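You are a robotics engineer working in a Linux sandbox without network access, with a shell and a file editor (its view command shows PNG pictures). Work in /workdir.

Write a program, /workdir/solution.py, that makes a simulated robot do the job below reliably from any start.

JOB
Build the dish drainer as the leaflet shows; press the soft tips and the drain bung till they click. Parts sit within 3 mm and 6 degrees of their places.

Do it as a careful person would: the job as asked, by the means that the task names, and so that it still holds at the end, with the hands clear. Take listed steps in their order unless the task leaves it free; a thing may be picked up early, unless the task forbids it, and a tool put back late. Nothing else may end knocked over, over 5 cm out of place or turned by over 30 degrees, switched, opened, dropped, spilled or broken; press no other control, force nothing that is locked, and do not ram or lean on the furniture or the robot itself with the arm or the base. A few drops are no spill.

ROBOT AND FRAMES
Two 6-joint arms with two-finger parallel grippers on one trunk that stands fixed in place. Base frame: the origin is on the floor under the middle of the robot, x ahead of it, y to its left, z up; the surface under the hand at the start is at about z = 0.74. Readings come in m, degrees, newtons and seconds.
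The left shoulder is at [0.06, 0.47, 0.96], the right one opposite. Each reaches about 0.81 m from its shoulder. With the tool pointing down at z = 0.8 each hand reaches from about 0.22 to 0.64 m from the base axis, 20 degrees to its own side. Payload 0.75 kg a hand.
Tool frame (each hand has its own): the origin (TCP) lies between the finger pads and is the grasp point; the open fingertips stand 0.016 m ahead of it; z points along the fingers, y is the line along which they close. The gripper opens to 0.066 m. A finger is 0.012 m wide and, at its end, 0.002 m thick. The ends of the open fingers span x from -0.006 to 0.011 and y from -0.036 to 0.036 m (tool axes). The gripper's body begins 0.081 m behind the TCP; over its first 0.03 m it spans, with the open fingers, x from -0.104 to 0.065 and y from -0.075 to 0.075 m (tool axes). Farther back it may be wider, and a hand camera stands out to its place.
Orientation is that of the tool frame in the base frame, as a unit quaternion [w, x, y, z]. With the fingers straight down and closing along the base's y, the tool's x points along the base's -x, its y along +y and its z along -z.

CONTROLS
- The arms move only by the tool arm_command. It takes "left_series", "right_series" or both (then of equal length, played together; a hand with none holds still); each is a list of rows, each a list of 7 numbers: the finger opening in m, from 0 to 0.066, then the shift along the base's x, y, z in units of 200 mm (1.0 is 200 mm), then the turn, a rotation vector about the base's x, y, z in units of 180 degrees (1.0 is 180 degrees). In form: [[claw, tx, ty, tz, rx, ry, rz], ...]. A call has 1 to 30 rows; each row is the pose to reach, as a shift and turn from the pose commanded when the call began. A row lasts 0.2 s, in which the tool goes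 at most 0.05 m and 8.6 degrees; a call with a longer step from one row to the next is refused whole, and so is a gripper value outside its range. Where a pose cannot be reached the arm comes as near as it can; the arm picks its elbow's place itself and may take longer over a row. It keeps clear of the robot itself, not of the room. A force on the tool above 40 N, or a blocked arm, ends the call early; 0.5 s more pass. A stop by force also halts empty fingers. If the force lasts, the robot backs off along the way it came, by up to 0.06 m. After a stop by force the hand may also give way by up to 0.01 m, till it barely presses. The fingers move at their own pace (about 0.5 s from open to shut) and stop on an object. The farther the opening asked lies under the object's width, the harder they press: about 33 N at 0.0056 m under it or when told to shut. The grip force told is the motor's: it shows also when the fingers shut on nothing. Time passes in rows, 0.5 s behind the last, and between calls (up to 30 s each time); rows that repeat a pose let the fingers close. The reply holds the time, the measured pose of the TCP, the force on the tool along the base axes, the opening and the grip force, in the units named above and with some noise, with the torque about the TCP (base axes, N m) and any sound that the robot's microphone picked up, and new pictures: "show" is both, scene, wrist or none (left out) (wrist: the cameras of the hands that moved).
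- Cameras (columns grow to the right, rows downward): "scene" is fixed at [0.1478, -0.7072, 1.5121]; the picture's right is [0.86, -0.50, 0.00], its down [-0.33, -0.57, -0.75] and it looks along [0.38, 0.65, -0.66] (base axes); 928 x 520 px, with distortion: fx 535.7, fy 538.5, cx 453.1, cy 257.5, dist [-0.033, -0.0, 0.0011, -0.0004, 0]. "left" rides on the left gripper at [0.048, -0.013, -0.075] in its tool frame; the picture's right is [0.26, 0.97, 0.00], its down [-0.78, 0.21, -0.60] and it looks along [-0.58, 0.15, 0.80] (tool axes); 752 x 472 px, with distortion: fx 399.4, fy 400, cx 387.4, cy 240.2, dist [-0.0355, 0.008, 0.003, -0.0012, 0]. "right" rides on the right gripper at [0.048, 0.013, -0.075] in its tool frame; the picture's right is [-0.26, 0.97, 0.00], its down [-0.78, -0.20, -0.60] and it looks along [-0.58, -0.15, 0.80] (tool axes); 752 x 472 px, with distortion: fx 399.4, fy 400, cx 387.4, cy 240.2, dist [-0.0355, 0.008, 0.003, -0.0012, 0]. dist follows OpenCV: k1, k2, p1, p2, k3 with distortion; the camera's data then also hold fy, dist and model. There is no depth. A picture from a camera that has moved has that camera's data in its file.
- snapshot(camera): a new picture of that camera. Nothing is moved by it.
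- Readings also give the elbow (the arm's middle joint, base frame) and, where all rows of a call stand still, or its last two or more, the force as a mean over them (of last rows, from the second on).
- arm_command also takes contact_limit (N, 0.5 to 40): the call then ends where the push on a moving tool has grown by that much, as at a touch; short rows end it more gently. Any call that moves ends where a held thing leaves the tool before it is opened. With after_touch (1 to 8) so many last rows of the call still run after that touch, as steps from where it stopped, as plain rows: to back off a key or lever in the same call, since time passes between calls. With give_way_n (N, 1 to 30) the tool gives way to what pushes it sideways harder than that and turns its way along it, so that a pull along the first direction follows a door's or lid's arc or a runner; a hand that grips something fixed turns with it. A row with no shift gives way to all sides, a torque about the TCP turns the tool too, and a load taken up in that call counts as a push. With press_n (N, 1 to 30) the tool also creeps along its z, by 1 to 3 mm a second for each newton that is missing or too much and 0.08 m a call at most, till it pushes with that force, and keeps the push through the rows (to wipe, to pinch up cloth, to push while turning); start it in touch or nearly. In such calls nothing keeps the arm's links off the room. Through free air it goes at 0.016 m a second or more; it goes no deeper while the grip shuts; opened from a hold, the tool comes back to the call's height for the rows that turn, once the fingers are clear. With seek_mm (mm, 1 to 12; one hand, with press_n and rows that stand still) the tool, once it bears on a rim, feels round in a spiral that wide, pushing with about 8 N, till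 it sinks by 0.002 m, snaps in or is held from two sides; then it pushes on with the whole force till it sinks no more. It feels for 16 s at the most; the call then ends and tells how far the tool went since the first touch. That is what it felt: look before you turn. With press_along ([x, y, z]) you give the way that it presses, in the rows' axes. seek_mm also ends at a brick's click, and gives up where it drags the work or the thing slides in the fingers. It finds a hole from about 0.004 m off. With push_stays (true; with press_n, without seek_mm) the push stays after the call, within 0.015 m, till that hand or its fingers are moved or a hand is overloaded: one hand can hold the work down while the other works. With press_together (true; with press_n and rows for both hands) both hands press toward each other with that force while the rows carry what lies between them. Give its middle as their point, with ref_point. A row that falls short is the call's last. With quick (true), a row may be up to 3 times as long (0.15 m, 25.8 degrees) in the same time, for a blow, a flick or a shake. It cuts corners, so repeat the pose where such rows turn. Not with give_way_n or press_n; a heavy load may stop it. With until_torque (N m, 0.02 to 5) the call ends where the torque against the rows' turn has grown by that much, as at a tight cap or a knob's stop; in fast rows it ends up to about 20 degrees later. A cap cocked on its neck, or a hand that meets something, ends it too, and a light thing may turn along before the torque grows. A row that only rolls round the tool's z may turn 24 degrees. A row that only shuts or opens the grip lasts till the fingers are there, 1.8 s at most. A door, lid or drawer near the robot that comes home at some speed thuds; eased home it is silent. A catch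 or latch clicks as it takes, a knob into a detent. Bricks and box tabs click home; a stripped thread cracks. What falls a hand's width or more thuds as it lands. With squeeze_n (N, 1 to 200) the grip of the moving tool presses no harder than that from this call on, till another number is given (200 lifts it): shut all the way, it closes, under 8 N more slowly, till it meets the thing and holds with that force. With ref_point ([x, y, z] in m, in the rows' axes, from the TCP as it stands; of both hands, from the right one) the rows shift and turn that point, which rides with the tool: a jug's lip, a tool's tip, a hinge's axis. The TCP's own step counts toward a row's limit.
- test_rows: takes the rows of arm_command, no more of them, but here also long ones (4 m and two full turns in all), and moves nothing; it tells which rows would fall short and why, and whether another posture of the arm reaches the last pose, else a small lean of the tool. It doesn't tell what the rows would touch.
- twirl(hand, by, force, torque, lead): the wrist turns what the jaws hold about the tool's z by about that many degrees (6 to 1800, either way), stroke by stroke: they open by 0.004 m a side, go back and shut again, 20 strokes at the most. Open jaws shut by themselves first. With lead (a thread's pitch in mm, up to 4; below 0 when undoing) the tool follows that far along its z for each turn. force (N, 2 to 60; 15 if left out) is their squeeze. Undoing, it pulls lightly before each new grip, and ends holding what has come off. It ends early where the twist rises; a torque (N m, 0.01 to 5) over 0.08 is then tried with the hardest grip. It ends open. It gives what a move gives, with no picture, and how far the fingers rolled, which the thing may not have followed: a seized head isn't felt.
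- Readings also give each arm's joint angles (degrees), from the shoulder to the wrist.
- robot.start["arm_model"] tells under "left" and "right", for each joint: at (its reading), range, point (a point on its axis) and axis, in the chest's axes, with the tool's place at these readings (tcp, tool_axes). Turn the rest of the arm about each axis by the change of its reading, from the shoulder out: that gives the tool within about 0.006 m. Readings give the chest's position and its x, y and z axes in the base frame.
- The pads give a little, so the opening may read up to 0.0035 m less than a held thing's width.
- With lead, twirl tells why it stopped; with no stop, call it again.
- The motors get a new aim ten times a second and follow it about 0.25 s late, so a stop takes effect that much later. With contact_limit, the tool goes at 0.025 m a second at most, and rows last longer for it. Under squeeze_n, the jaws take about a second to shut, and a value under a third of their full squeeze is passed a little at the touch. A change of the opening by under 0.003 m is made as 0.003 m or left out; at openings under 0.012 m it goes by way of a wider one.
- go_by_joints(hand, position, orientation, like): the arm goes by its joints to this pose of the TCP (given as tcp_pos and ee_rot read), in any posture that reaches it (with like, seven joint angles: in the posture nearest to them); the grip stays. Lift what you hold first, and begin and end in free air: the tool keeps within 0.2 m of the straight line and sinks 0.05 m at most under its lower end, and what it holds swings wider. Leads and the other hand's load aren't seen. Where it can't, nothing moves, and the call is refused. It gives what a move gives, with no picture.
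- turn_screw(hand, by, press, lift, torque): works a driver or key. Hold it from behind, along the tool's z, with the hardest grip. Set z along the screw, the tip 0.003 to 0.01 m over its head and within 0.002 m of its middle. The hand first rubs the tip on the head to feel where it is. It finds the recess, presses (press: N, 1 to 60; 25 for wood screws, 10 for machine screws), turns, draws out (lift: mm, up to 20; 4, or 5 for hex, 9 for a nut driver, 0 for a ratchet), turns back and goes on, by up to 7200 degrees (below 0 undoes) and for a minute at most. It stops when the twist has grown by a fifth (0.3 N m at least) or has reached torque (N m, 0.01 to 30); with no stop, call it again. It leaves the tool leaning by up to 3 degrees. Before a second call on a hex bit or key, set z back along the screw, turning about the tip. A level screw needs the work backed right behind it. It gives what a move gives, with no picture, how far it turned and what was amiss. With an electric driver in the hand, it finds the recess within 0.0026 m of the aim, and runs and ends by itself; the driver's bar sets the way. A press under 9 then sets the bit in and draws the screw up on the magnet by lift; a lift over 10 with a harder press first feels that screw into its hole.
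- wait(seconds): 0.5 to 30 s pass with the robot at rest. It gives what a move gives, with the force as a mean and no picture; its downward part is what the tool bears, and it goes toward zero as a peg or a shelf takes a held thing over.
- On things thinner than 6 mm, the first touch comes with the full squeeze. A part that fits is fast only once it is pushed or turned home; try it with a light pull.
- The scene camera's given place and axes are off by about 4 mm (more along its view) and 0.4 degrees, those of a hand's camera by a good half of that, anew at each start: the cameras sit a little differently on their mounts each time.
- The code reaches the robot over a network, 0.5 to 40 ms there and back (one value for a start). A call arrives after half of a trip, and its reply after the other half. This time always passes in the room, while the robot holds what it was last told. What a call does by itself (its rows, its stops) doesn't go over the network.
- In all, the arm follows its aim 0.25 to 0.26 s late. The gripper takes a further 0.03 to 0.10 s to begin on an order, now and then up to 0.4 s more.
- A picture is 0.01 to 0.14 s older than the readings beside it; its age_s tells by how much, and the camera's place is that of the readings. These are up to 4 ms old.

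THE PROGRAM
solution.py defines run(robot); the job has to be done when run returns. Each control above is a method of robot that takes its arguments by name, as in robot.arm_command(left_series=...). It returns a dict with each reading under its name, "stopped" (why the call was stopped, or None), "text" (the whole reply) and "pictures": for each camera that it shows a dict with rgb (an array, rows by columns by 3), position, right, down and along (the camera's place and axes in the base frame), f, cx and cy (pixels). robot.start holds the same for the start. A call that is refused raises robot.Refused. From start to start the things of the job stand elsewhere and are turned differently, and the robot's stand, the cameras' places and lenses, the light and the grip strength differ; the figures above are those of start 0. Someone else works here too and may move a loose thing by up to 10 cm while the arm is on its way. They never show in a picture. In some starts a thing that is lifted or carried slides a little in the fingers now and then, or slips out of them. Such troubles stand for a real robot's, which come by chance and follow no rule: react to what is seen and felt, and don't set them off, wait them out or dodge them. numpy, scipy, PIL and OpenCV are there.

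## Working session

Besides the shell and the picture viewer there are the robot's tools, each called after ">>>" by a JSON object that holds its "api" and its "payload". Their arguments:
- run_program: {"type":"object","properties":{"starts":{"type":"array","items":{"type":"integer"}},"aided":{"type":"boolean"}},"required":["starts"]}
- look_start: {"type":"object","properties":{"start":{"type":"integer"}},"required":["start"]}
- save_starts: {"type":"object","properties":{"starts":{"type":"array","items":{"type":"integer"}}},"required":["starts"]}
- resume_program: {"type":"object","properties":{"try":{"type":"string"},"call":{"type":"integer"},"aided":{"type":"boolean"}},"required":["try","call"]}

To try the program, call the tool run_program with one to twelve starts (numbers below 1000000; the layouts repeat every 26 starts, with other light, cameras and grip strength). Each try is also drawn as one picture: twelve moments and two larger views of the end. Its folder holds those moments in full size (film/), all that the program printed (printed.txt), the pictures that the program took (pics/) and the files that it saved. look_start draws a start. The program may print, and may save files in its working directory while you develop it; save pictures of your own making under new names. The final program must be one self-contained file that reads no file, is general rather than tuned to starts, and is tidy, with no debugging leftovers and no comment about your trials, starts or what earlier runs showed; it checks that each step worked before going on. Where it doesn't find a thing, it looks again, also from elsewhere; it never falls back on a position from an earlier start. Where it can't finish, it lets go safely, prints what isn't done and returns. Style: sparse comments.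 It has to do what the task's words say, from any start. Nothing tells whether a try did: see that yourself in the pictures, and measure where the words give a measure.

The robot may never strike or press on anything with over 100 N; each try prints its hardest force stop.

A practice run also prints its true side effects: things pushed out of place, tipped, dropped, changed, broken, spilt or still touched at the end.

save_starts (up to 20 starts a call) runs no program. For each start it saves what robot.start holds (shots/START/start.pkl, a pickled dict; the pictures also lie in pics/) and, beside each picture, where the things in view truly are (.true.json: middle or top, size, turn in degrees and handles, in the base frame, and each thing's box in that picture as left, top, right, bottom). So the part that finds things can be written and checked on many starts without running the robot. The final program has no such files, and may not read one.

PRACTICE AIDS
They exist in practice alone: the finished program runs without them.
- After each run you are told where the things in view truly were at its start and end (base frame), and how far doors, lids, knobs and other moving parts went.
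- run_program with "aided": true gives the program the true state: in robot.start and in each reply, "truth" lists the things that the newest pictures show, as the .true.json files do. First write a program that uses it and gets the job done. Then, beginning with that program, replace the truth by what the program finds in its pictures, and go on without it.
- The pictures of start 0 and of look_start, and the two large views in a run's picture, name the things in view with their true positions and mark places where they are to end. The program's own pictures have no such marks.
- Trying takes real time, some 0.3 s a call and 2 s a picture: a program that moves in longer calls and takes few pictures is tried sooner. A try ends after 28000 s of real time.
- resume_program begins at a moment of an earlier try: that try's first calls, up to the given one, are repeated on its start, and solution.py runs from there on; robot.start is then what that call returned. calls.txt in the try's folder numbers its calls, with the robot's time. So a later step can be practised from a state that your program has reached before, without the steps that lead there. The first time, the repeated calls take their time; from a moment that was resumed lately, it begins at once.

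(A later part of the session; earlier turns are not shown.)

```bash
cd /workdir; cat src/c_kit.py src/d_arm.py
```

```text
# ---------------------------------------------------------------- the tray and its board

TABLE = .74
BOARD, FLOOR, RIM = .012, .019, .0307
BOARD_LOW, BOARD_HIGH = np.array([-.1194, -.399]), np.array([.1995, .399])
TRAY_HALF = np.array([.0962, .1511])
PEG_SOCKETS = np.array([(68, 120 - 52 * k, 38.4) for k in range(4)]) * MM
HOOP_SOCKETS = np.array([(x, 125 - 32 * k, 34.4) for k in range(6) for x in (-67, 23)]) * MM
DRAIN = np.array([-77, -108, 24.9]) * MM
CUP_SEATS = {'teal': np.array([-.018, -.108, FLOOR]), 'white': np.array([.052, -.108, FLOOR])}
PEG_HOLDERS = np.array([(5, -205 - 50 * k, 28.2) for k in range(4)]) * MM
HOOP_HOLDERS = np.array([(x, 185 + 36 * k, 26.3) for k in range(6) for x in (-55, 35)]) * MM
BUNG_HOLDER = np.array([125, 200, 19.1]) * MM
DIVIDER_HOLDER = np.array([130, 290, 35]) * MM
SIDES = np.array([EX, EY, -EX, -EY])


def rounded(half, r, z, step=.006):
    """Points and outward normals of a rectangle with round corners."""
    P, O = [], []
    for k, o in enumerate(SIDES):
        a = np.pi / 2 * (k + np.arange(.125, 1, .25))
        arc = np.c_[np.cos(a), np.sin(a), 0 * a]
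        inner = np.r_[half - r, 0]
        t = SIDES[(k + 1) % 4]
        length = abs(t @ inner)
        straight = o * (abs(o @ inner) + r) + np.outer(np.linspace(-length, length, int(2 * length / step) + 2), t)
        P += [straight, (o + t) * inner + arc * r]
        O += [np.tile(o, (len(straight), 1)), arc]
    return np.vstack(P) + EZ * z, np.vstack(O)


def socket_edges(tops, r, eye, hole, chamfer):
    inside = rings(tops - EZ * chamfer, hole, GREY, 1, n=12)
    D = eye - inside[:, :3]
    at_top = inside[:, 6:9] * hole + D * chamfer / D[:, 2:]
    heights = np.outer(np.linspace(.15, .85, 4), EZ) * (FLOOR - tops[0, 2])
    wall = rod((tops[:, None] + heights).reshape(-1, 3), EZ, r, eye, GREY, 1, .6, .003)
    foot = rings(tops * [1, 1, 0] + EZ * FLOOR, r, GREY, 1, .4)
    return [rings(tops, r, GREY, -1), inside[norm(at_top, axis=1) <= hole + .8 * chamfer + 1e-6], wall, foot[facing(foot, eye) > .12]]


def rail_edges(eye):
    out = []
    for seat in CUP_SEATS.values():
        for o in SIDES:
            t = np.cross(EZ, o)
            for d, face, top in ((.02665, -o, .0085), (.0305, o, .0111)):
                P = seat + o * d + np.outer(np.linspace(-.017, .017, 8), t)
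                seen = (eye - P) @ face / (eye - P)[:, 2] > .2
                out.append(edges(P + EZ * top, t, EZ, GREY, 1, .7, .005)[seen])
                if not (abs(P[0, 0] - .017) < .006 and face @ o > 0):
                    out.append(edges(P, t, face, GREY, 1, .7, .005)[seen])
    return out


def kit_edges(eye):
    """Edges of all that is fixed on the board."""
    out = socket_edges(PEG_SOCKETS, .00894, eye, .00488, .0016) + socket_edges(HOOP_SOCKETS, .0069, eye, .0029, .0016)
    out += socket_edges(DRAIN[None], .0104, eye, .0059, 0) + rail_edges(eye)
    P, O = rounded(TRAY_HALF, .0128, RIM)
    rim = edges(P, np.cross(EZ, O), O, GREY, 1, 1, .005)
    P, O = rounded(TRAY_HALF + [.0025, 0], .0174, BOARD)
    foot = edges(P, np.cross(EZ, O), O, GREY, 1, .5, .005)
    out += [rim[facing(rim, eye) < .1], foot[facing(foot, eye) > .4]]
    C = corners(np.r_[BOARD_LOW, 0], np.r_[BOARD_HIGH, 0])[[4, 6, 2, 0, 4]]
    for a, b, o in zip(C, C[1:], SIDES):
        out.append(line(a + (b - a) * .02, b - (b - a) * .02, o, YELLOW, -1, .5, .008))
        out[-1][:, 2] = 0 if (eye - a) @ o > 0 else BOARD
    for tops, r, limit in ((HOOP_HOLDERS, .00706, -.6), (PEG_HOLDERS, .00914, -.5), (BUNG_HOLDER, .01, -1)):
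        E = rings(tops, r, WHITE, -1)
        out.append(E[facing(E, eye) > limit])
    return np.vstack(out + [rings(BUNG_HOLDER, .006, WHITE, 1)])


def ground(P):
    """Height of the table, board or tray floor under the points."""
    xy = P[..., :2]
    return np.where((np.abs(xy) < TRAY_HALF).all(-1), FLOOR, np.where(((xy > BOARD_LOW) & (xy < BOARD_HIGH)).all(-1), BOARD, 0.))


def fixtures():
    """Balls that fill the rim, sockets, rails and holders."""
    P, O = rounded(TRAY_HALF, .0128, RIM, .005)
    out = [balls(P - O * .002 - EZ * .002, .0028), balls((P - O * .002 - EZ * .011)[::2], .0055)]
    for tops, r in ((PEG_SOCKETS, .009), (HOOP_SOCKETS, .007), (DRAIN, .0104), (PEG_HOLDERS, .009), (HOOP_HOLDERS, .007), (BUNG_HOLDER, .01)):
        out += [balls(rings(tops - EZ * .002, r - .002, 0, 0, n=8)[:, :3], .0028), balls(tops - EZ * (r + .001), r)]
    for seat in CUP_SEATS.values():
        out += [chain(seat + o * .0286 + np.outer([-.017, .017], np.cross(EZ, o)) + EZ * .009, .0028, .005) for o in SIDES]
    x, y, z = grid(np.linspace(-.023, .023, 9), (-.0045, .0045), (-.003, -.011, -.019))
    return np.vstack(out + [balls(DIVIDER_HOLDER + np.c_[x, y, z], .004)])


def find_kit(pic):
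    """Pose of the kit in the robot's frame, from the dark tray on its pale board, or None."""
    cell = .004
    xs, ys = np.arange(.1, 1., cell), np.arange(-.75, .75, cell)
    P = np.stack(np.meshgrid(xs, ys, [TABLE + .018], indexing='ij'), -1)[:, :, 0]
    uv, seen = pic.project(P), pic.shows(P)
    grey, yellow = (pic.sample(pic.layer(kind), uv) for kind in (GREY, YELLOW))
    if seen.sum() < 1000:
        return None
    dark = np.clip((np.percentile(grey[seen], 80) - grey - .35) / .3, 0, 1) * seen
    wood = np.clip((yellow - np.percentile(yellow[seen], 30) - .1) / .15, 0, 1) * (1 - dark) * seen
    x, y = np.meshgrid(np.arange(-62, 63) * cell, np.arange(-115, 116) * cell, indexing='ij')
    found = []
    for yaw in np.arange(-24, 25, 3) * DEG:
        own = np.stack([x, y], -1) @ rot_z(yaw)[:2, :2]
        tray = (np.abs(own) < TRAY_HALF).all(-1)
        board = ((own > BOARD_LOW) & (own < BOARD_HIGH)).all(-1)
        score = sum(cv2.filter2D(a.astype(np.float32), -1, b.astype(np.float32), borderType=cv2.BORDER_CONSTANT)
                    for a, b in ((dark, tray * 1. - .3 * (board & ~tray)), (wood, board * 1.5 - tray * 3. - .5)))
        i, j = np.unravel_index(score.argmax(), score.shape)
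        found.append((score[i, j], pose([xs[i], ys[j], TABLE], rot_z(yaw))))
    found.sort(key=lambda f: -f[0])
    prior = spread([.02, .02, .004], np.array([.4, .4, 3]) * DEG)
    best = max((Fit([pic], kit_edges, T, prior, (12, 8, 5, 3, 2)) for _, T in found[:2]), key=lambda f: f.support)
    return best.T if best.share > .3 and best.support > 60 else None


# ---------------------------------------------------------------- arms

UPPER_ARM, FOREARM, WRIST = np.array([.05955, 0, .3]), .3, .1997
LOW, HIGH = np.array([-170, -95, 24, -165, 15, -168]) * DEG, np.array([170, 68.5, 160, 165, 108, 168]) * DEG
STIFFNESS = np.array([43, 265, 227, 10, 37, 10.])
SAG = np.array([0, .147, .095, 1., .25, 0]) * DEG
SLACK, SLACK_PER_LOAD = np.array([.17, .45, .1, .13, .19, .13]) * DEG, np.array([0, .078, .1, 0, 0, 0]) * DEG
WIDE = .066
FINGER = np.array([wedge((-1.6, 8.4, 0, 2.2, 16.7), (-22, 21, 0, 27, -40)), wedge((-26, 29, 4, 27, -40), (-26, 29, 6, 27, -72))])
PALM = np.array([corners(low, high) for low, high in (
    ((-23, -76, -102), (22, 76, -72)), ((-38, -40, -104), (31, 40, -73)), ((30, -25, -96), (65, 25, -70)),
    ((-118, -30, -137), (-30, 30, -94)), ((-30, -30, -225), (30, 30, -100)))]) * MM
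LINK = .036


def frames(q):
    """The hand's pose and each joint's place and axis, in the shoulder's frame."""
    R, turned = np.eye(3), []
    for joint, axis in enumerate((2, 1, 1, 2, 1, 2)):
        R = R @ about(axis, q[..., joint])
        turned.append(R)
    elbow = turned[1] @ UPPER_ARM
    wrist = elbow + turned[2][..., 2] * FOREARM
    return (pose(wrist + R[..., 2] * WRIST, R), np.stack([0 * elbow, 0 * elbow, elbow, wrist, wrist, wrist], -2),
            np.stack([M[..., axis] for M, axis in zip(turned, (2, 1, 1, 2, 1, 2))], -2))


def joints_for(T):
    """Joint angles, elbow up, for hand poses in the shoulder's frame; NaN where they are out of reach."""
    wrist = T[..., :3, 3] - T[..., :3, 2] * WRIST
    r, upper, bend = np.hypot(wrist[..., 0], wrist[..., 1]), norm(UPPER_ARM), np.arctan2(UPPER_ARM[0], UPPER_ARM[2])
    c = (r * r + wrist[..., 2] ** 2 - upper ** 2 - FOREARM ** 2) / (2 * upper * FOREARM)
    b = np.where(np.abs(c) < 1, np.arccos(np.clip(c, -1, 1)), np.nan)
    q1 = np.arctan2(wrist[..., 1], wrist[..., 0])
    q2 = np.arctan2(r, wrist[..., 2]) - np.arctan2(FOREARM * np.sin(b), upper + FOREARM * c) - bend
    M = np.swapaxes(rot_z(q1) @ rot_y(q2 + b + bend), -1, -2) @ T[..., :3, :3]
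    return np.stack([q1, q2, b + bend, np.arctan2(M[..., 1, 2], M[..., 0, 2]), np.arccos(np.clip(M[..., 2, 2], -1, 1)),
                     np.arctan2(M[..., 2, 1], -M[..., 2, 0])], -1)


def leeway(q):
    """How far the joints are from their nearest limit; negative where they are past it or out of reach."""
    return np.nan_to_num(np.minimum(q - LOW, HIGH - q).min(-1), nan=-1.)


def jacobian(q):
    T, places, spindles = frames(q)
    return np.vstack([np.cross(spindles, T[:3, 3] - places).T, spindles.T])


def loads(q):
    """Torque of the arm's own weight on each joint."""
    T, places, spindles = frames(q)
    elbow, wrist = places[..., 2, :], places[..., 3, :]
    torque = 0
    for middle, mass, joints in ((elbow / 2, 1., 2), ((elbow + wrist) / 2, 1.2, 3), (wrist + T[..., :3, 2] * .09, .9, 5)):
        torque = torque - 9.81 * mass * np.cross(spindles, middle[..., None, :] - places)[..., 2] * (np.arange(6) < joints)
    return torque


def aims_for(q, move, bias=np.zeros((2, 6))):
    """What the soft joints must be told so that they arrive at q by this move."""
    load, way = loads(q), np.clip(move / (.05 * DEG), -1, 1)
    return q - SAG * load + (SLACK + SLACK_PER_LOAD * np.abs(load)) * way + (bias[0] * (1 - way) + bias[1] * (1 + way)) / 2


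def rows_between(a, b):
    """How many rows at top speed the hand needs from joint angles a to b."""
    T = frames(np.linspace(a, b, 7))[0]
    turning = np.arccos(np.clip(((T[1:, ..., :3, :3] * T[:-1, ..., :3, :3]).sum((-1, -2)) - 1) / 2, -1, 1))
    return np.maximum(norm(np.diff(T[..., :3, 3], axis=0), axis=-1) / .046, turning / .14).max(0) * 6


@functools.lru_cache(64)
def gripper(opening):
    """The gripper's solids and points on their edges, in the hand's frame."""
    finger = FINGER + EY * opening / 2
    fingers = np.concatenate([finger, finger * [1, -1, 1]])
    return np.concatenate([fingers, PALM]), np.vstack([skin(fingers[::2], .014), skin(fingers[1::2], .03), skin(PALM, .04)])


def finger_edges(width):
    out = []
    for s in (1, -1):
        def at(*v):
            return (np.array(v) * MM + EY * width / 2) * [1, s, 1]
        for a, b, outward in ((at(8.39, 2.07, 16.68), at(19.04, 24.74, -36), [1, s, 1]),
                              (at(-1.58, 0, 16.68), at(-21.34, 5.44, -40), [-1, -.3 * s, 0])):
            out.append(line(a + (b - a) * .03, a + (b - a) * .8, outward, LIT, 1, step=.0012))
        out.append(line(at(-.6, 0, 16.68), at(7.4, 0, 16.68), [0, -s, .3], LIT, 1, step=.0006))
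    return np.vstack(out)


class Arm:
    """One arm. Its true base, joint zeros and camera mount are worked out from what its camera sees."""

    def __init__(self, robot, name):
        self.robot, self.name, self.side = robot, name, 1 if name == 'left' else -1
        s = self.side
        self.shoulder = np.add(robot.start['chest position'], robot.start['arm_model'][name]['point'][1])
        self.nominal = pose([.0477, -.0126 * s, -.0748], nearest_rotation(
            np.array([[.256 * s, -.7757, -.5769], [.9667, .2053 * s, .1529 * s], [0, -.5968, .8024]])))
        self.mount, self.zero, self.base = self.nominal, np.zeros(6), None
        self.errors, self.sightings, self.finger_fit = np.zeros(18), [], None
        self.prior = np.diag(1 / np.r_[[.012] * 3, np.array([.7, .7, .7, .8, .8, .8, 2.2, 2.2, 2.2]) * DEG,
                                       [.002] * 3, [.25 * DEG] * 3] ** 2)
        self.cov = np.linalg.inv(self.prior)
        self.opening, self.held, self.grip, self.grip_info, self.grip_width = WIDE, None, None, None, 0
        self.park, self.aside = np.array([[5 * s, -25, 115, 0, 80, 0], [5 if s > 0 else -60, -22, 118, 0, 80, 0]]) * DEG
        self.read(robot.start)
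        self.aim, self.bias, self.clicked = aims_for(self.q, 0), np.zeros((2, 6)), False
        self.synced = False

    def read(self, reply):
        told = np.array(reply[self.name + '_joint angles'])[[0, 1, 3, 4, 5, 6]] * DEG
        q = told * [-self.side, 1, 1, -self.side, 1, -self.side]
        R = Rotation.from_quat(np.roll(reply[self.name + '_ee_rot'], -1)).as_matrix()
        miss = offset(pose(reply[self.name + '_tcp_pos'] - self.shoulder, R), frames(q)[0])
        w = np.repeat([1 / 1e-4, 1 / 1.5e-3], 3)
        self.q = q + np.linalg.lstsq(np.vstack([jacobian(q) * w[:, None], np.eye(6) / 8e-4]), np.r_[miss * w, np.zeros(6)], rcond=None)[0]
        self.width = reply[self.name + '_width']
        self.carry()

    def carry(self):
        if self.held:
            self.held.T = self.hand() @ self.grip

    def hand(self, q=None):
        return self.base @ frames((self.q if q is None else q) + self.zero)[0]

    def solve(self, T):
        return joints_for(inverse(self.base) @ T) - self.zero

    def bones(self, q):
        """Places of the shoulder, elbow and wrist."""
        return moved(self.base, frames(q + self.zero)[1][..., 1:4, :])

    def solids(self, q=None, opening=None):
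        q = self.q if q is None else q
        opening = round(self.width if opening is None else opening, 3)
        P = self.bones(q)
        across = np.cross(P[1] - P[0], P[2] - P[1])
        links = [moved(pose(a, axes(b - a, across)), corners([-LINK] * 3, (LINK, LINK, norm(b - a) + LINK / 2))) for a, b in zip(P, P[1:])]
        return np.concatenate([moved(self.hand(q), gripper(opening)[0]), links])

    def place(self, kit):
        self.base = self.rough_base = inverse(kit) @ pose(self.shoulder)

    def camera(self, q):
        """The camera's pose and how it moves with the 18 errors."""
        T, places, spindles = frames(q + self.zero)
        T, places, spindles = self.base @ T, moved(self.base, places), spindles @ self.base[:3, :3].T
        C = T @ self.mount
        places, spindles = np.vstack([np.tile(self.base[:3, 3], (3, 1)), places]), np.vstack([np.eye(3), spindles])
        J = np.zeros((6, 18))
        J[:3, :3], J[:3, 3:12], J[3:, 3:12] = np.eye(3), np.cross(spindles, C[:3, 3] - places).T, spindles.T
        J[:3, 12:15] = J[3:, 15:] = T[:3, :3]
        return C, J

    def calibrate(self):
        """Fits the errors to the sightings so far; those near in time and posture count most."""
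        self.sightings = self.sightings[:8] + self.sightings[8:][-22:]
        for _ in range(2 if len(self.sightings) > 8 else 4):
            H, g = self.prior.copy(), -self.prior @ self.errors
            if self.finger_fit:
                W = softened(self.finger_fit.info, spread(.15 * MM, .08 * DEG))
                H[12:, 12:] += W
                g[12:] += W @ offset(self.finger_fit.T, self.mount)
            for age, (q, T, info) in enumerate(self.sightings[::-1]):
                C, J = self.camera(q)
                doubt = .12 + min(.4, norm(q - self.sightings[-1][0])) + .012 * age
                W, r = softened(info, spread(doubt * MM, .17 * doubt * DEG)), offset(T, C)
                W = W / (1 + r @ W @ r / 40) if len(self.sightings) > 4 else W
                H += J.T @ W @ J
                g += J.T @ W @ r
            self.cov = np.linalg.inv(H)
            self.errors = self.errors + self.cov @ g
            self.base, self.zero = nudged(self.rough_base, self.errors[:6]), self.errors[6:12]
            self.mount = nudged(self.nominal, self.errors[12:])
        self.carry()

    def fit_fingers(self, pic):
        kept, pic.T = pic.T, self.nominal
        fit = fit_camera(pic, finger_edges(self.width), spread(.002, .22 * DEG), (30, 24, 16, 10, 6, 4, 3, 2), self.mount, .06)
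        pic.T = kept
        if fit.share > .45 and (not self.finger_fit or fit.support > self.finger_fit.support):
            self.finger_fit = fit
            self.calibrate()

    def send(self, aims, **options):
        """Plays joint aims, one for each row; too long steps are split."""
        aims = np.vstack([self.aim, aims])
        counts = np.ceil(rows_between(aims[:-1], aims[1:]) * .95 + 1e-6).astype(int)
        aims = np.vstack([np.linspace(a, b, n + 1)[1:] for a, b, n in zip(aims, aims[1:], counts)])
        for first in range(0, len(aims), 30):
            start, piece = frames(self.aim)[0], aims[first:first + 30]
            rows = [np.r_[self.opening, offset(T, start) / np.repeat([.2, np.pi], 3)].tolist() for T in frames(piece)[0]]
            reply = self.robot.arm_command(**{self.name + '_series': rows}, **(options if first + 30 >= len(aims) else {}))
            self.read(reply)
            self.aim = piece[-1]
            for sound in re.findall('snap|click|pop', str(reply.get('heard'))):
                self.clicked = sound != 'pop'
            if reply['stopped']:
                self.aim, self.synced = aims_for(self.q, 0), False
                break
        return reply

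    def sync(self):
        """Tells the arm a pose outright, so that it is known what later rows count from."""
        aim = aims_for(self.q, 0)
        T = frames(aim)[0]
        self.read(self.robot.go_by_joints(hand=self.name, position=(T[:3, 3] + self.shoulder).tolist(),
                                          orientation=np.roll(Rotation.from_matrix(T[:3, :3]).as_quat(), 1).tolist()))
        self.aim, self.synced = aim, True

    def follow(self, path, pace=1., free=True, **options):
        """Goes from one set of joint angles to the next and eases to a halt. Free moves teach it the joints' friction."""
        aims = []
        for a, b in zip([self.q] + path, path):
            steps = np.linspace(0, 1, int(rows_between(a, b) / pace) + 2)
            if b is path[-1]:
                steps = np.r_[steps[:-1], 1 - steps[1] * np.array([.4, .1] if len(steps) > 2 else []), 1, 1]
            aims.append(aims_for(a + np.outer(steps, b - a), b - a, self.bias))
        reply = self.send(np.vstack(aims), **options)
        if reply['stopped']:
            raise Trouble(f'the {self.name} arm was stopped: {reply["stopped"]}')
        if free:
            self.learn(self.q - a, b - a)
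        return reply

    def learn(self, made, meant):
        spare = np.clip(self.aim - aims_for(self.q, meant), -.6 * DEG, .6 * DEG)
        for joint in np.nonzero((np.abs(meant) > .05 * DEG) | (np.abs(made) > .05 * DEG))[0]:
            self.bias[int(meant[joint] > 0), joint] = spare[joint]

    def reach(self, T):
        q = self.solve(T)
        if leeway(q) < -3 * DEG or np.abs(q - self.q).max() > 1.2:
            raise Trouble(f'the {self.name} arm cannot reach on')
        return q

    def slide(self, T, pace=.25, free=True, **options):
        """Takes the hand to the pose T in a straight line."""
        start = self.hand()
        way = offset(T, start)
        steps = np.linspace(0, 1, int(max(norm(way[:3]) / .046, norm(way[3:]) / .14) / pace) + 2)
        steps = np.r_[steps[:-1], [1 - steps[1] / 3] * (len(steps) > 2), 1]
        self.reach(T)
        Q = np.array([self.reach(nudged(start, way * s)) for s in steps])
        meant = np.gradient(Q, steps, axis=0)
        reply = self.send(aims_for(Q, meant, self.bias)[np.r_[:len(Q), -1]], **options)
        if reply['stopped']:
            raise Trouble(f'the {self.name} arm was stopped: {reply["stopped"]}')
        trace(self.name, free, Q[0], Q[-1], meant[-1], self.aim, self.q, self.bias.copy())  #D
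        if free:
            self.learn(self.q - Q[0], meant[-1])
        return reply

    def settle(self, T, point=np.zeros(3), within=.0005):
        """Brings the hand to the pose T till this point of it is near enough to its place."""
        for _ in range(4):
            miss = moved(self.hand(), point) - moved(T, point)
            note('   settle', miss * 1e3, self.bias.ravel() / DEG)  #D
            if norm(miss * [1, 1, .6]) < within:
                break
            self.slide(T)

    def push(self, T, force):
        """Leans on the work at the hand pose T with about this force, straight down."""
        q = self.reach(T)
        give = jacobian(q)[:3].T @ (-EZ * force) / STIFFNESS
        aim = aims_for(q, self.reach(raised(T, -.004)) - q, self.bias) + give
        return self.send(np.linspace(self.aim, aim, 4)[[1, 2, 3, 3]])

    def ease(self):
        """Stops leaning."""
        self.send([aims_for(self.q, 0, self.bias)] * 2)

    def open(self, opening, **options):
        self.opening = min(opening, WIDE)
        self.send([self.aim] * 3, **options)
```

```bash
cd /workdir; cat src/e_shape.py src/f_room.py
```

```text
# ---------------------------------------------------------------- shapes of the parts
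# Each part's frame has its origin in the middle of the end that goes down and its z pointing up as built.

PLAY = .012
RIBBED = .022


def leaning(degrees):
    """Direction in the xz plane that leans so far from straight down."""
    return np.array([np.sin(degrees * DEG), 0, -np.cos(degrees * DEG)])


class Shape:
    """Edges, solid, resting poses and grasps of one kind of part; spins are the turns that leave it the same.
    It may be set down in its first few rests (lays) to change the grasp, or else be passed from hand to hand."""
    lays, tint, core = 0, None, .004

    def __init__(self, middle, solid, hull, spins, rests):
        self.middle, self.solid, self.hull = np.array(middle) * MM, solid, hull
        self.spins = pose(R=rot_z(np.arange(spins) * 2 * np.pi / spins))
        self.rests = [pose(R=R) @ pose(-self.middle) for R in rests]
        self.size = norm(hull - self.middle, axis=1).max()
        self.grasps, self.widths, self.costs = np.zeros((0, 4, 4)), np.zeros(0), np.zeros(0)

    def add_grasp(self, point, pointing, closing, depth, width, cost=0.):
        """The point (mm) is to lie between the pads, depth mm ahead of the hand's origin."""
        for R in axes(pointing, np.outer([1, -1], closing)):
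            T = pose((point - R @ [3, 0, depth]) * MM, R)
            P = moved(inverse(backed(T, np.array([0, .02, .04]))), self.solid[:, :3])
            if (gap(gripper(min(width * MM + PLAY, WIDE))[0], P) - self.solid[:, 3]).min() > .003:
                self.grasps = np.concatenate([self.grasps, [T]])
                self.widths, self.costs = np.r_[self.widths, width * MM], np.r_[self.costs, cost]

    def yaws(self, rest, step):
        """The resting pose turned about the vertical, without turns that look alike."""
        period = 2 * np.pi / len(self.spins) if abs(rest[2, 2]) > .99 else 2 * np.pi
        return pose(R=rot_z(np.arange(0, period - 1e-6, period if period < .3 else step))) @ rest

    def set_down(self, T):
        """The poses T, raised or lowered till they touch the ground."""
        hull = moved(T, self.hull)
        return raised(T, (ground(hull) - hull[..., 2]).max(-1))


class Turned(Shape):
    """A part that is round about z. Its outline (radius, height in mm) runs from the bottom's middle to the top's."""

    def __init__(self, outline, layer, solid, rests):
        self.outline, self.layer = np.array(outline, float) * MM, layer
        hull = np.vstack([rings(EZ * z, r, 0, 0, n=10)[:, :3] for r, z in self.outline[1:-1]])
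        super().__init__((0, 0, outline[-1][1] / 2), solid, hull, 24, [rot_y(a * DEG) for a in rests])

    def add_stubby_grasps(self, high, low):
        """Across the body from either end; when it lies, also by both ends or from rim to rim."""
        for lean in (0, 20, 35, 45, 55, 65, 78, 90, 102, 115, 125, 135, 160, 180):
            for depth, cost in ((10.5, 0), (13.5, .5)):
                self.add_grasp((0, 0, high if lean < 70 else low if lean > 110 else (high + low) / 2), leaning(lean), EY, depth, 18, cost)
        section = np.vstack([np.c_[0 * self.outline[:, 0], self.outline * [side, 1]] for side in (1, -1)]) / MM
        for skew, lean in zip(*grid((-62, -25, 25, 62, 90), (-48, -40, -25, 25, 40, 48))):
            closing = rot_x(skew * DEG) @ EY
            ends = section[np.argsort(section @ closing)[[0, -1]]] * [1, skew != 90, 1]
            pointing = EX * np.cos(lean * DEG) + np.cross(EX, closing) * np.sin(lean * DEG)
            self.add_grasp(ends.mean(0), pointing, closing, 12.5, 28 if skew != 90 else np.ptp(ends[:, 2]), 1.5)

    def contains(self, P):
        r, z = self.outline.T
        return np.hypot(P[..., 0], P[..., 1]) < np.interp(P[..., 2], z + np.arange(len(z)) * 1e-9, r, 0, 0) - .0004

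    def edges(self, eye):
        r, z = self.outline.T
        N = unit(np.c_[np.diff(z), -np.diff(r)])
        far, side = np.hypot(eye[0], eye[1]), np.arctan2(eye[1], eye[0])
        need = N[:, 0] * r[:-1] - N[:, 1] * (eye[2] - z[:-1])
        out = []
        for i in np.nonzero(np.abs(need) < N[:, 0] * far)[0]:
            for a in side + np.arccos(need[i] / (N[i, 0] * far)) * np.array([1, -1]):
                o = np.array([np.cos(a), np.sin(a), 0])
                out.append(line(o * r[i] + EZ * z[i], o * r[i + 1] + EZ * z[i + 1], o * N[i, 0] + EZ * N[i, 1], self.layer, -1, step=.002))
        for i in range(1, len(N)):
            if N[i - 1, 0] * N[i, 1] > N[i - 1, 1] * N[i, 0]:
                E = rings(EZ * z[i], r[i], self.layer, -1, n=28)
                ahead = E[:, 6:9] @ eye
                E[:, 6:9] = unit(E[:, 6:9] * (N[i - 1, 0] + N[i, 0]) + EZ * (N[i - 1, 1] + N[i, 1]))
                out.append(E[(N[i - 1, 0] * ahead > need[i - 1]) != (N[i, 0] * ahead > need[i])])
        E = np.vstack(out)
        sight = E[:, None, :3] + unit(eye - E[:, :3])[:, None] * np.arange(-.024, .0241, .002)[:, None]
        return E[~self.contains(sight).any(1)]


class Tip(Turned):
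    name, lays, tint, core = 'tip', 2, (TEAL, .4), .006

    def __init__(self):
        super().__init__([(0, 0), (7.6, 0), (9, 1.4), (9, 16.4), (5, 20), (0, 20)], TEAL, balls([(0, 0, .007), (0, 0, .012)], .0097), (0, 90, 139, 180))
        self.add_stubby_grasps(11.5, 7.5)

    def edges(self, eye):
        if unit(eye)[2] > -.2:
            return super().edges(eye)
        bore, mouth = rings(EZ * .0012, .0049, GREY, 1, 1.2, 20), rings((0, 0, 0), .0062, GREY, 1, 1.2, 20)
        sight = eye - bore[:, :3]
        shown = norm((bore[:, :3] - sight * .0012 / sight[:, 2:])[:, :2], axis=1) < .0062
        return np.vstack([super().edges(eye), bore[shown], mouth[~shown]])


class Bung(Turned):
    name, lays, tint, core = 'bung', 1, (ORANGE, .55), .006

    def __init__(self):
        super().__init__([(0, 0), (4.8, 0), (5.8, 1.2), (5.8, 7.8), (7.2, 7.8), (8.8, 9.3), (8.8, 22.8), (7.3, 25), (0, 25)], ORANGE,
                         np.array([(0, 0, .005, .0063), (0, 0, .015, .0097), (0, 0, .018, .0097)]), (90, 180))
        self.add_stubby_grasps(18.5, 15)


class Peg(Turned):
    name, tint, core, BAND = 'peg', (ORANGE, .3), .004, (.088, .096)

    def __init__(self):
        super().__init__([(0, 0), (4, 0), (5, 1), (5, 99), (4, 100), (0, 100)], ORANGE, chain([(0, 0, .004), (0, 0, .096)], .0054, .005), (90,))
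        for lean in (20, 35, 45, 55, 65, 80, 90, 105, 120):
            for height, cost in ((86, 0), (68, .05), (50, .2), (36, .4)):
                self.add_grasp((0, 0, height), leaning(lean), EY, 7, 10, cost)
                if 75 < lean < 110:
                    self.add_grasp((0, 0, height), leaning(lean), EY, 13.5, 10, cost + 1)

    def edges(self, eye):
        E = super().edges(eye)
        E[(E[:, 2] > self.BAND[0]) & (E[:, 2] < self.BAND[1]), 9] = TEAL
        out = [E]
        for z, sign in zip(self.BAND, (1, -1)):
            E = rings(EZ * z, .005, TEAL, sign, 2, 28)
            out.append(E[facing(E, eye) > .35])
            out[-1][:, 6:9] = EZ
        return np.vstack(out)


class Hoop(Shape):
    name, WIRE, HALF, TOP, BEND = 'hoop', .003, .045, .0886, .022

    def __init__(self):
        a = np.linspace(0, np.pi / 2, 9)
        half = np.vstack([(self.HALF, 0, 0), np.c_[self.HALF + self.BEND * (np.cos(a) - 1), 0 * a, self.TOP + self.BEND * (np.sin(a) - 1)]])
        solid = chain(np.vstack([half, half[::-1] * [-1, 1, 1]]), self.WIRE, .004)
        self.path, self.ways = solid[:, :3], unit(np.gradient(solid[:, :3], axis=0))
        hull = np.vstack([self.path[np.r_[:len(solid):6, -1]] + self.WIRE * d for d in (EY, -EY)])
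        super().__init__((0, 0, 52), solid, hull, 2, [rot_x(np.pi / 2)])
        for lean, bearing in zip(*grid((0, 15, 30, 40, 50, 60, 75, 90), range(-90, 91, 15))):
            pointing = rot_z(bearing * DEG) @ leaning(lean)
            if abs(pointing[0]) < .8 and (lean or not bearing):
                closing = unit(np.cross(pointing, EX))
                self.add_grasp((0, 0, self.TOP / MM), pointing, closing, 8, 6, closing[2] ** 2 + pointing[0] ** 2)

    def edges(self, eye):
        ends = [line(c - d * .002, c + d * .002, -EZ, ANY, 0, 2, .001) for c in self.path[[0, -1]] for d in [unit(np.cross(eye - c, EZ))]]
        for E in ends:
            sight = eye - E[0, :3]
            E[:, :3] += unit(sight * [1, 1, 0]) * np.sign(sight[2]) * .002
        return np.vstack([rod(self.path[1:-1], self.ways[1:-1], self.WIRE, eye, ANY, 0, 1., .004)] + ends)


class Cup(Shape):
    """The teal cup has ribs on the walls at +x and -x, which take the divider."""
    lays, core, HALF, HEIGHT, CORNER, WALL, SLOTS = 2, .02, .026, .085, .006, .0025, np.arange(2, 7) * .01

    def __init__(self, ribbed):
        self.ribbed, self.layer = ribbed, (TEAL, -1) if ribbed else (ANY, 0)
        self.name, self.tint = ('teal cup', (TEAL, .4)) if ribbed else ('white cup', (BUSY, .15))
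        self.rim, self.out = rounded(np.full(2, self.HALF), self.CORNER, 0, .005)
        solid = [balls(self.rim - self.out * .0015 + EZ * (self.HEIGHT - .0015), .002), balls((self.rim - self.out * .003)[::2] + EZ * .003, .004),
                 balls(np.c_[tuple(grid((-.017, 0, .017), (-.017, 0, .017), np.linspace(.01, .068, 5)))], .0095)]
        solid += [chain([c + EZ * .005, c + EZ * .08], .0045, .007) for c in corners((-.0213, -.0213, 0), (.0213, .0213, 0))[::2]]
        hull = np.c_[tuple(grid(np.linspace(-.026, .026, 4), np.linspace(-.026, .026, 4), (0, self.HEIGHT)))]
        super().__init__((0, 0, 42.5), np.vstack(solid), hull, 2 if ribbed else 4, [np.eye(3), rot_y(np.pi / 2), rot_y(np.pi)])
        for closing in (EY, EX)[:1 + ribbed]:
            for lean in (0, 20, 35, 45, 55, 65, 80, 90, 110, 130, 160, 180):
                for height, cost in ((72, 0), (58, .2)) if lean < 100 else ((20, 0), (40, .2)):
                    self.add_grasp((0, 0, height), axes(EZ, closing) @ leaning(lean), closing, 6, 52, cost)

    def edges(self, eye):
        along, out = np.cross(EZ, self.out), []
        seen = ((eye - self.rim) * self.out).sum(1) > 0
        for z, up in ((.0005, -1), (self.HEIGHT, 1)):
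            E = edges(self.rim + EZ * z, along, unit(self.out + EZ * up), *self.layer, .55 + .15 * up, .004)
            out.append(E[seen != ((eye[2] - z) * up > 0)])
        for c in corners(np.r_[[self.CORNER - self.HALF] * 2, 0], np.r_[[self.HALF - self.CORNER] * 2, 0])[::2]:
            E = rod(c + np.outer(np.linspace(.004, .081, 16), EZ), EZ, self.CORNER, eye, *self.layer, .7, .005)
            out.append(E[(E[:, 6:8] * c[:2] >= 0).all(1)])
        if unit(eye - EZ * self.HEIGHT)[2] > .2:
            out.append(edges(self.rim - self.out * self.WALL + EZ * self.HEIGHT, along, self.out, GREY, 1, .7, .004)[seen])
        u, z, s = grid(np.linspace(-.013, .013, 6), self.SLOTS, (-1, 1))
        ends, level = grid((-1, 1), self.SLOTS)
        layer = TEAL if self.ribbed else GREY
        for o in SIDES:
            if unit(eye - o * self.HALF - EZ * .04) @ o > .25:
                t = np.cross(EZ, o)
                out.append(edges(o * self.HALF + np.outer(u, t) + np.outer(z + s * .002, EZ), t, np.outer(s, EZ), layer, 1, 1, .005))
                out.append(edges(o * self.HALF + np.outer(ends * .0165, t) + np.outer(level, EZ), EZ, np.outer(ends, t), layer, 1, 1, .003))
        return np.vstack(out)

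    def ribs(self, pics, T):
        """Above 0 where the walls at x look more ribbed than those at y; 0 where that cannot be seen."""
        u, z = grid(np.linspace(-.009, .009, 25), np.linspace(.068, .08, 7))
        rough = [[], []]
        for pic in pics:
            for k, o in enumerate(SIDES):
                P = o * .021 + np.outer(u, np.cross(EZ, o)) + np.outer(z, EZ)
                sight = moved(inverse(T), pic.eye) - P
                at_rim = P + sight * ((self.HEIGHT - z) / np.maximum(sight[:, 2], 1e-6))[:, None]
                if (np.abs(at_rim[:, :2]) < .0235).all() and unit(sight[0]) @ o < -.15 and pic.shows(moved(T, P)).all():
                    profile = pic.sample(pic.layer(GREY), pic.project(moved(T, P))).reshape(25, 7).mean(1)
                    rough[k % 2].append(np.std(profile - np.polyval(np.polyfit(u[::7], profile, 2), u[::7])))
        note('  ribs', rough)  #D
        return np.log(np.mean(rough[0] or RIBBED) / np.mean(rough[1] or RIBBED))


class Divider(Shape):
    name, tint, core = 'divider', (ORANGE, .55), .015
    OUTLINE = np.array([(22, 0), (22, 80), (13.5, 80), (13.5, 102), (-13.5, 102), (-13.5, 80), (-22, 80), (-22, 0), (22, 0)]) * MM

    def __init__(self):
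        self.rim = np.insert(self.OUTLINE, 1, 0, axis=1)
        inner = np.c_[tuple(grid(np.linspace(-.015, .015, 7), [0], np.linspace(.008, .073, 12)))]
        tab = np.c_[tuple(grid((-.006, 0, .006), [0], (.08, .087, .094)))]
        solid = np.vstack([chain(self.rim * [.95, 1, .98] + EZ * .001, .002, .004), balls(inner, .0025), balls(tab, .0025)])
        super().__init__((0, 0, 48), solid, np.vstack([self.rim + EY * .0015, self.rim - EY * .0015]), 2, [rot_x(np.pi / 2)])
        for lean in (0, 20, 35, 45, 55, 65, 80, 90, 105, 120):
            for point, cost in (((0, 0, 95), 0), ((-4, 0, 62), .2), ((-8, 0, 45), .2), ((-8, 0, 25), .5)):
                self.add_grasp(point, leaning(lean), EY, 9, 3, cost)

    def edges(self, eye):
        out = []
        for a, b in zip(self.rim, self.rim[1:]):
            o = unit(np.cross(b - a, -EY))
            face = EY * np.sign(eye[1]) * (-1 if (eye - a) @ o > 0 else 1)
            out.append(line(a + (b - a) * .03 + face * .0015, b - (b - a) * .03 + face * .0015, o + face, ORANGE, -1, step=.003))
        return np.vstack(out)


class Leaflet:
    """The leaning card. Its origin is the middle of its lower edge."""
    LEAN = 29.6 * DEG
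    FACE = pose((0, 0, .002), axes([-np.cos(LEAN), 0, np.sin(LEAN)], [np.sin(LEAN), 0, np.cos(LEAN)]))
    DARK = [[(79.6, 11), (187, 11), (187, 80), (79.6, 80)], [(-192, 213), (-102, 188.6), (-75, 226), (-166, 248.6)]]
    CARD = [(-210, .5), (210, .5), (210, 301), (-210, 301)]

    def __init__(self):
        out = []
        for outline, look in [(self.CARD, (ANY, 0, .6))] + [(outline, (GREY, 1, 1.5)) for outline in self.DARK]:
            P = np.c_[outline + outline[:1], np.zeros(5)] * MM
            out += [line(a + (b - a) * .06, b - (b - a) * .06, unit(np.cross(b - a, EZ)), *look, step=.008) for a, b in zip(P, P[1:])]
        out[0][:, 9:11] = GREY, -1
        self.printed = placed(np.vstack(out), self.FACE)
        self.solid = moved(self.FACE, corners((-.212, -.01, -.06), (.212, .303, .002)))

    def edges(self, eye):
        return self.printed


def search(pics, shape, poses, shifts, keep, resting=True, count=70):
    """The best of these poses, each tried with all the shifts (and set down on the ground if resting)."""
    found = []
    for T in poses:
        D = shifts.copy()
        if resting:
            hull = moved(T, shape.hull)
            hull = hull[np.argsort(hull[:, 2])[:12], None] + D
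            D[:, 2] += (ground(hull) - hull[..., 2]).max(0)
        score, mean = np.zeros(len(D)), D.mean(0)
        for pic in pics:
            at = pose(mean) @ T
            E = placed(shape.edges(moved(inverse(at), pic.eye)), at)
            _, n, w = in_picture(pic, E)
            pick = thinned(w, count)
            if len(pick) < 4:
                continue
            E, n = E[pick], n[pick].astype(np.float32)
            X = (pic.local(E[:, :3])[:, None] + (D - mean) @ pic.T[:3, :3]).astype(np.float32)
            uv = pic.lens(X)
            seen = pic.open_at(uv, X[..., 2])
            for kind in np.unique(E[:, 9]):
                own = E[:, 9] == kind
                dot = (pic.sample(slopes(pic, int(kind)), uv[own]) * n[own, None]).sum(2)
                dot = np.maximum(np.where(E[own, 10:11] == 0, np.abs(dot), dot * E[own, 10:11]), 0)
                score += ((dot * dot * dot - np.where(E[own, 10:11] == 0, .25, .15)) * seen[own]).sum(0) * w.sum() / len(pick)
        for _ in range(2):
            k = score.argmax()
            found.append((score[k], pose(D[k]) @ T))
            score[norm(D - D[k], axis=1) < .007] = -1e9
    return [T for _, T in sorted(found, key=lambda f: -f[0])[:keep]]


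def find_leaflet(pics):
    card = Leaflet()
    x, y = grid(np.arange(-.05, .05, .005), np.arange(-.16, .16, .005))
    starts = search(pics, card, pose((.25, 0, 0), rot_z(np.arange(-14, 15, 2) * DEG)), np.c_[x, y, 0 * x], 3, False, 110)
    prior = spread([.02, .02, .003], np.array([.3, 1, 3]) * DEG)
    return max((Fit(pics, card.edges, T, prior) for T in starts), key=lambda f: f.support)


# ---------------------------------------------------------------- keeping clear of things

class Part:
    """A part, its pose T (None while it is lost) and the seat that it is built into."""

    def __init__(self, shape, T=None):
        self.shape, self.T, self.seat = shape, T, None
        self.info = spread(.004, 10 * DEG)
        self.sure = False

    @property
    def middle(self):
        return moved(self.T, self.shape.middle)


class Room:
    def __init__(self, arms, kit, eye):
        self.arms, self.parts, self.fixed, self.wary = arms, [], fixtures(), True
        self.floors = np.array([corners((-.34, -.7, -.3), (.5, .7, 0)), corners(np.r_[BOARD_LOW, -.1], np.r_[BOARD_HIGH, BOARD]),
                                corners(np.r_[-TRAY_HALF, -.1], np.r_[TRAY_HALF, FLOOR])])
        robot = np.array([corners((-.3, -.7, 0), (.18, .7, .85)), corners((-.3, -.24, 0), (.13, .24, 2)), corners(eye - .06, eye + .06)])
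        self.walls = np.concatenate([[corners((.44, -1, 0), (1, 1, 2)), corners((-1, .62, 0), (1, 1, 2)), corners((-.34, -2, 0), (1, -.64, .16))],
                                     moved(inverse(kit), robot.reshape(-1, 3)).reshape(-1, 8, 3)])
        self.leaflet = corners((.18, -.34, 0), (.44, .34, .28))

    def other(self, arm):
        return self.arms[arm is self.arms[0]]

    def things(self, *without):
        """Balls of the parts, those in the hands included."""
        return np.vstack([np.zeros((0, 4))] + [carried(p.T, p.shape.solid) for p in self.parts if p.T is not None and p not in without])

    def clearance(self, arm, Q, opening, without=(), loaded=True, other=None, berth=.012):
        """How far the arm stays from everything at the joint angles Q, up to 30 mm.
        other gives the other arm's solids, if not those that it has now; it is given a further berth."""
        other = self.other(arm).solids() if other is None else other
        H, bones = arm.hand(Q), arm.bones(Q)
        solids, points = gripper(round(opening, 3))
        B = np.vstack([self.fixed, self.things(arm.held, *without), balls(skin(other[:-2], .025), berth)])
        middle = moved(H, EZ * -.08)
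        B = B[((B[:, :3] > middle.min(0) - .2) & (B[:, :3] < middle.max(0) + .2)).all(1)]
        least = np.full(len(Q), .03)
        for first in range(0, len(Q), 200):
            X = moved(inverse(H[first:first + 200]).astype(np.float32), B[:, :3])
            i, j = np.nonzero((X[..., 2] < .06) & (X[..., 2] > -.26) & (np.abs(X[..., 1]) < .12) & (np.abs(X[..., 0] + .025) < .135))
            np.minimum.at(least, first + i, gap(solids, X[i, j]) - B[j, 3])
        along = np.linspace(0, 1, 8)[:, None]
        own = [(bones[:, 1:2] + (bones[:, 2:] - bones[:, 1:2]) * along, np.full(8, LINK))]
        if arm.held and loaded:
            own.append((moved(H @ arm.grip, arm.held.shape.solid[:, :3]), arm.held.shape.solid[:, 3]))
        tree = cKDTree(np.vstack([B[:, :3], EZ * 9]))
        for P, r in own:
            d, j = tree.query(P, 3, distance_upper_bound=r.max() + .04)
            least = np.minimum(least, (d - np.r_[B[:, 3], 0, 0][j] - r[:, None]).min((1, 2)))
        fixed = np.concatenate([self.floors, self.walls, [self.leaflet]] + [[corners((-.34, -.62, 0), (.3, .62, .125))]] * self.wary)
        for P, r in own + [(moved(H, points), 0)]:
            least = np.minimum(least, (gap(fixed, P) - r).min(1))
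            if len(other):
                least = np.minimum(least, (gap(other, P) - r).min(1) - berth)
        return least

    def path(self, arm, goal, opening, margin=.014, **options):
        """Joint angles by way of which the arm gets to the goal, or None."""
        ends = np.array([arm.q, goal])
        spare = np.minimum(self.clearance(arm, ends, opening, **options) - .003, margin)
        tips = arm.hand(ends)[:, :3, 3]
        nodes = [ends, [arm.park]] + [ends + (arm.park - ends) * s for s in (.25, .5)]
        for up, back in ((.04, 0), (.09, 0), (.15, 0), (.03, .05), (.08, .08)):
            nodes.append(arm.solve(raised(backed(arm.hand(ends), back), up)))
        nodes = np.vstack(nodes)
        nodes = np.vstack([nodes, (nodes[:, None] + nodes[None, :2]).reshape(-1, 6) / 2 - np.array([0, .25, 0, 0, 0, 0])])
        nodes = nodes[(leeway(nodes) > 0) | (np.arange(len(nodes)) < 2)]
        nodes = nodes[(self.clearance(arm, nodes, opening, **options) > margin * .7) | (np.arange(len(nodes)) < 2)]
        length = rows_between(*np.broadcast_arrays(nodes[:, None], nodes[None])) + 3
        tried = set()
        while len(tried) < 150:
            before = dijkstra(length, indices=1, return_predecessors=True)[1]
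            way = [0]
            while way[-1] > 1 or len(way) == 1:
                way.append(before[way[-1]])
            if way[-1] < 0:
                break
            for a, b in zip(way, way[1:]):
                if (a, b) not in tried:
                    tried.add((a, b))
                    Q = np.linspace(nodes[a], nodes[b], int(np.abs(nodes[b] - nodes[a]) @ [.7, .6, .5, .2, .3, .13] / .016) + 3)
                    need = (spare + .25 * norm(arm.hand(Q)[:, None, :3, 3] - tips, axis=2)).min(1)
                    if (self.clearance(arm, Q, opening, **options) < np.minimum(need, margin)).any():
                        length[a, b] = length[b, a] = 0
                        break
            else:
                return list(nodes[way[1:]])
        return None
```

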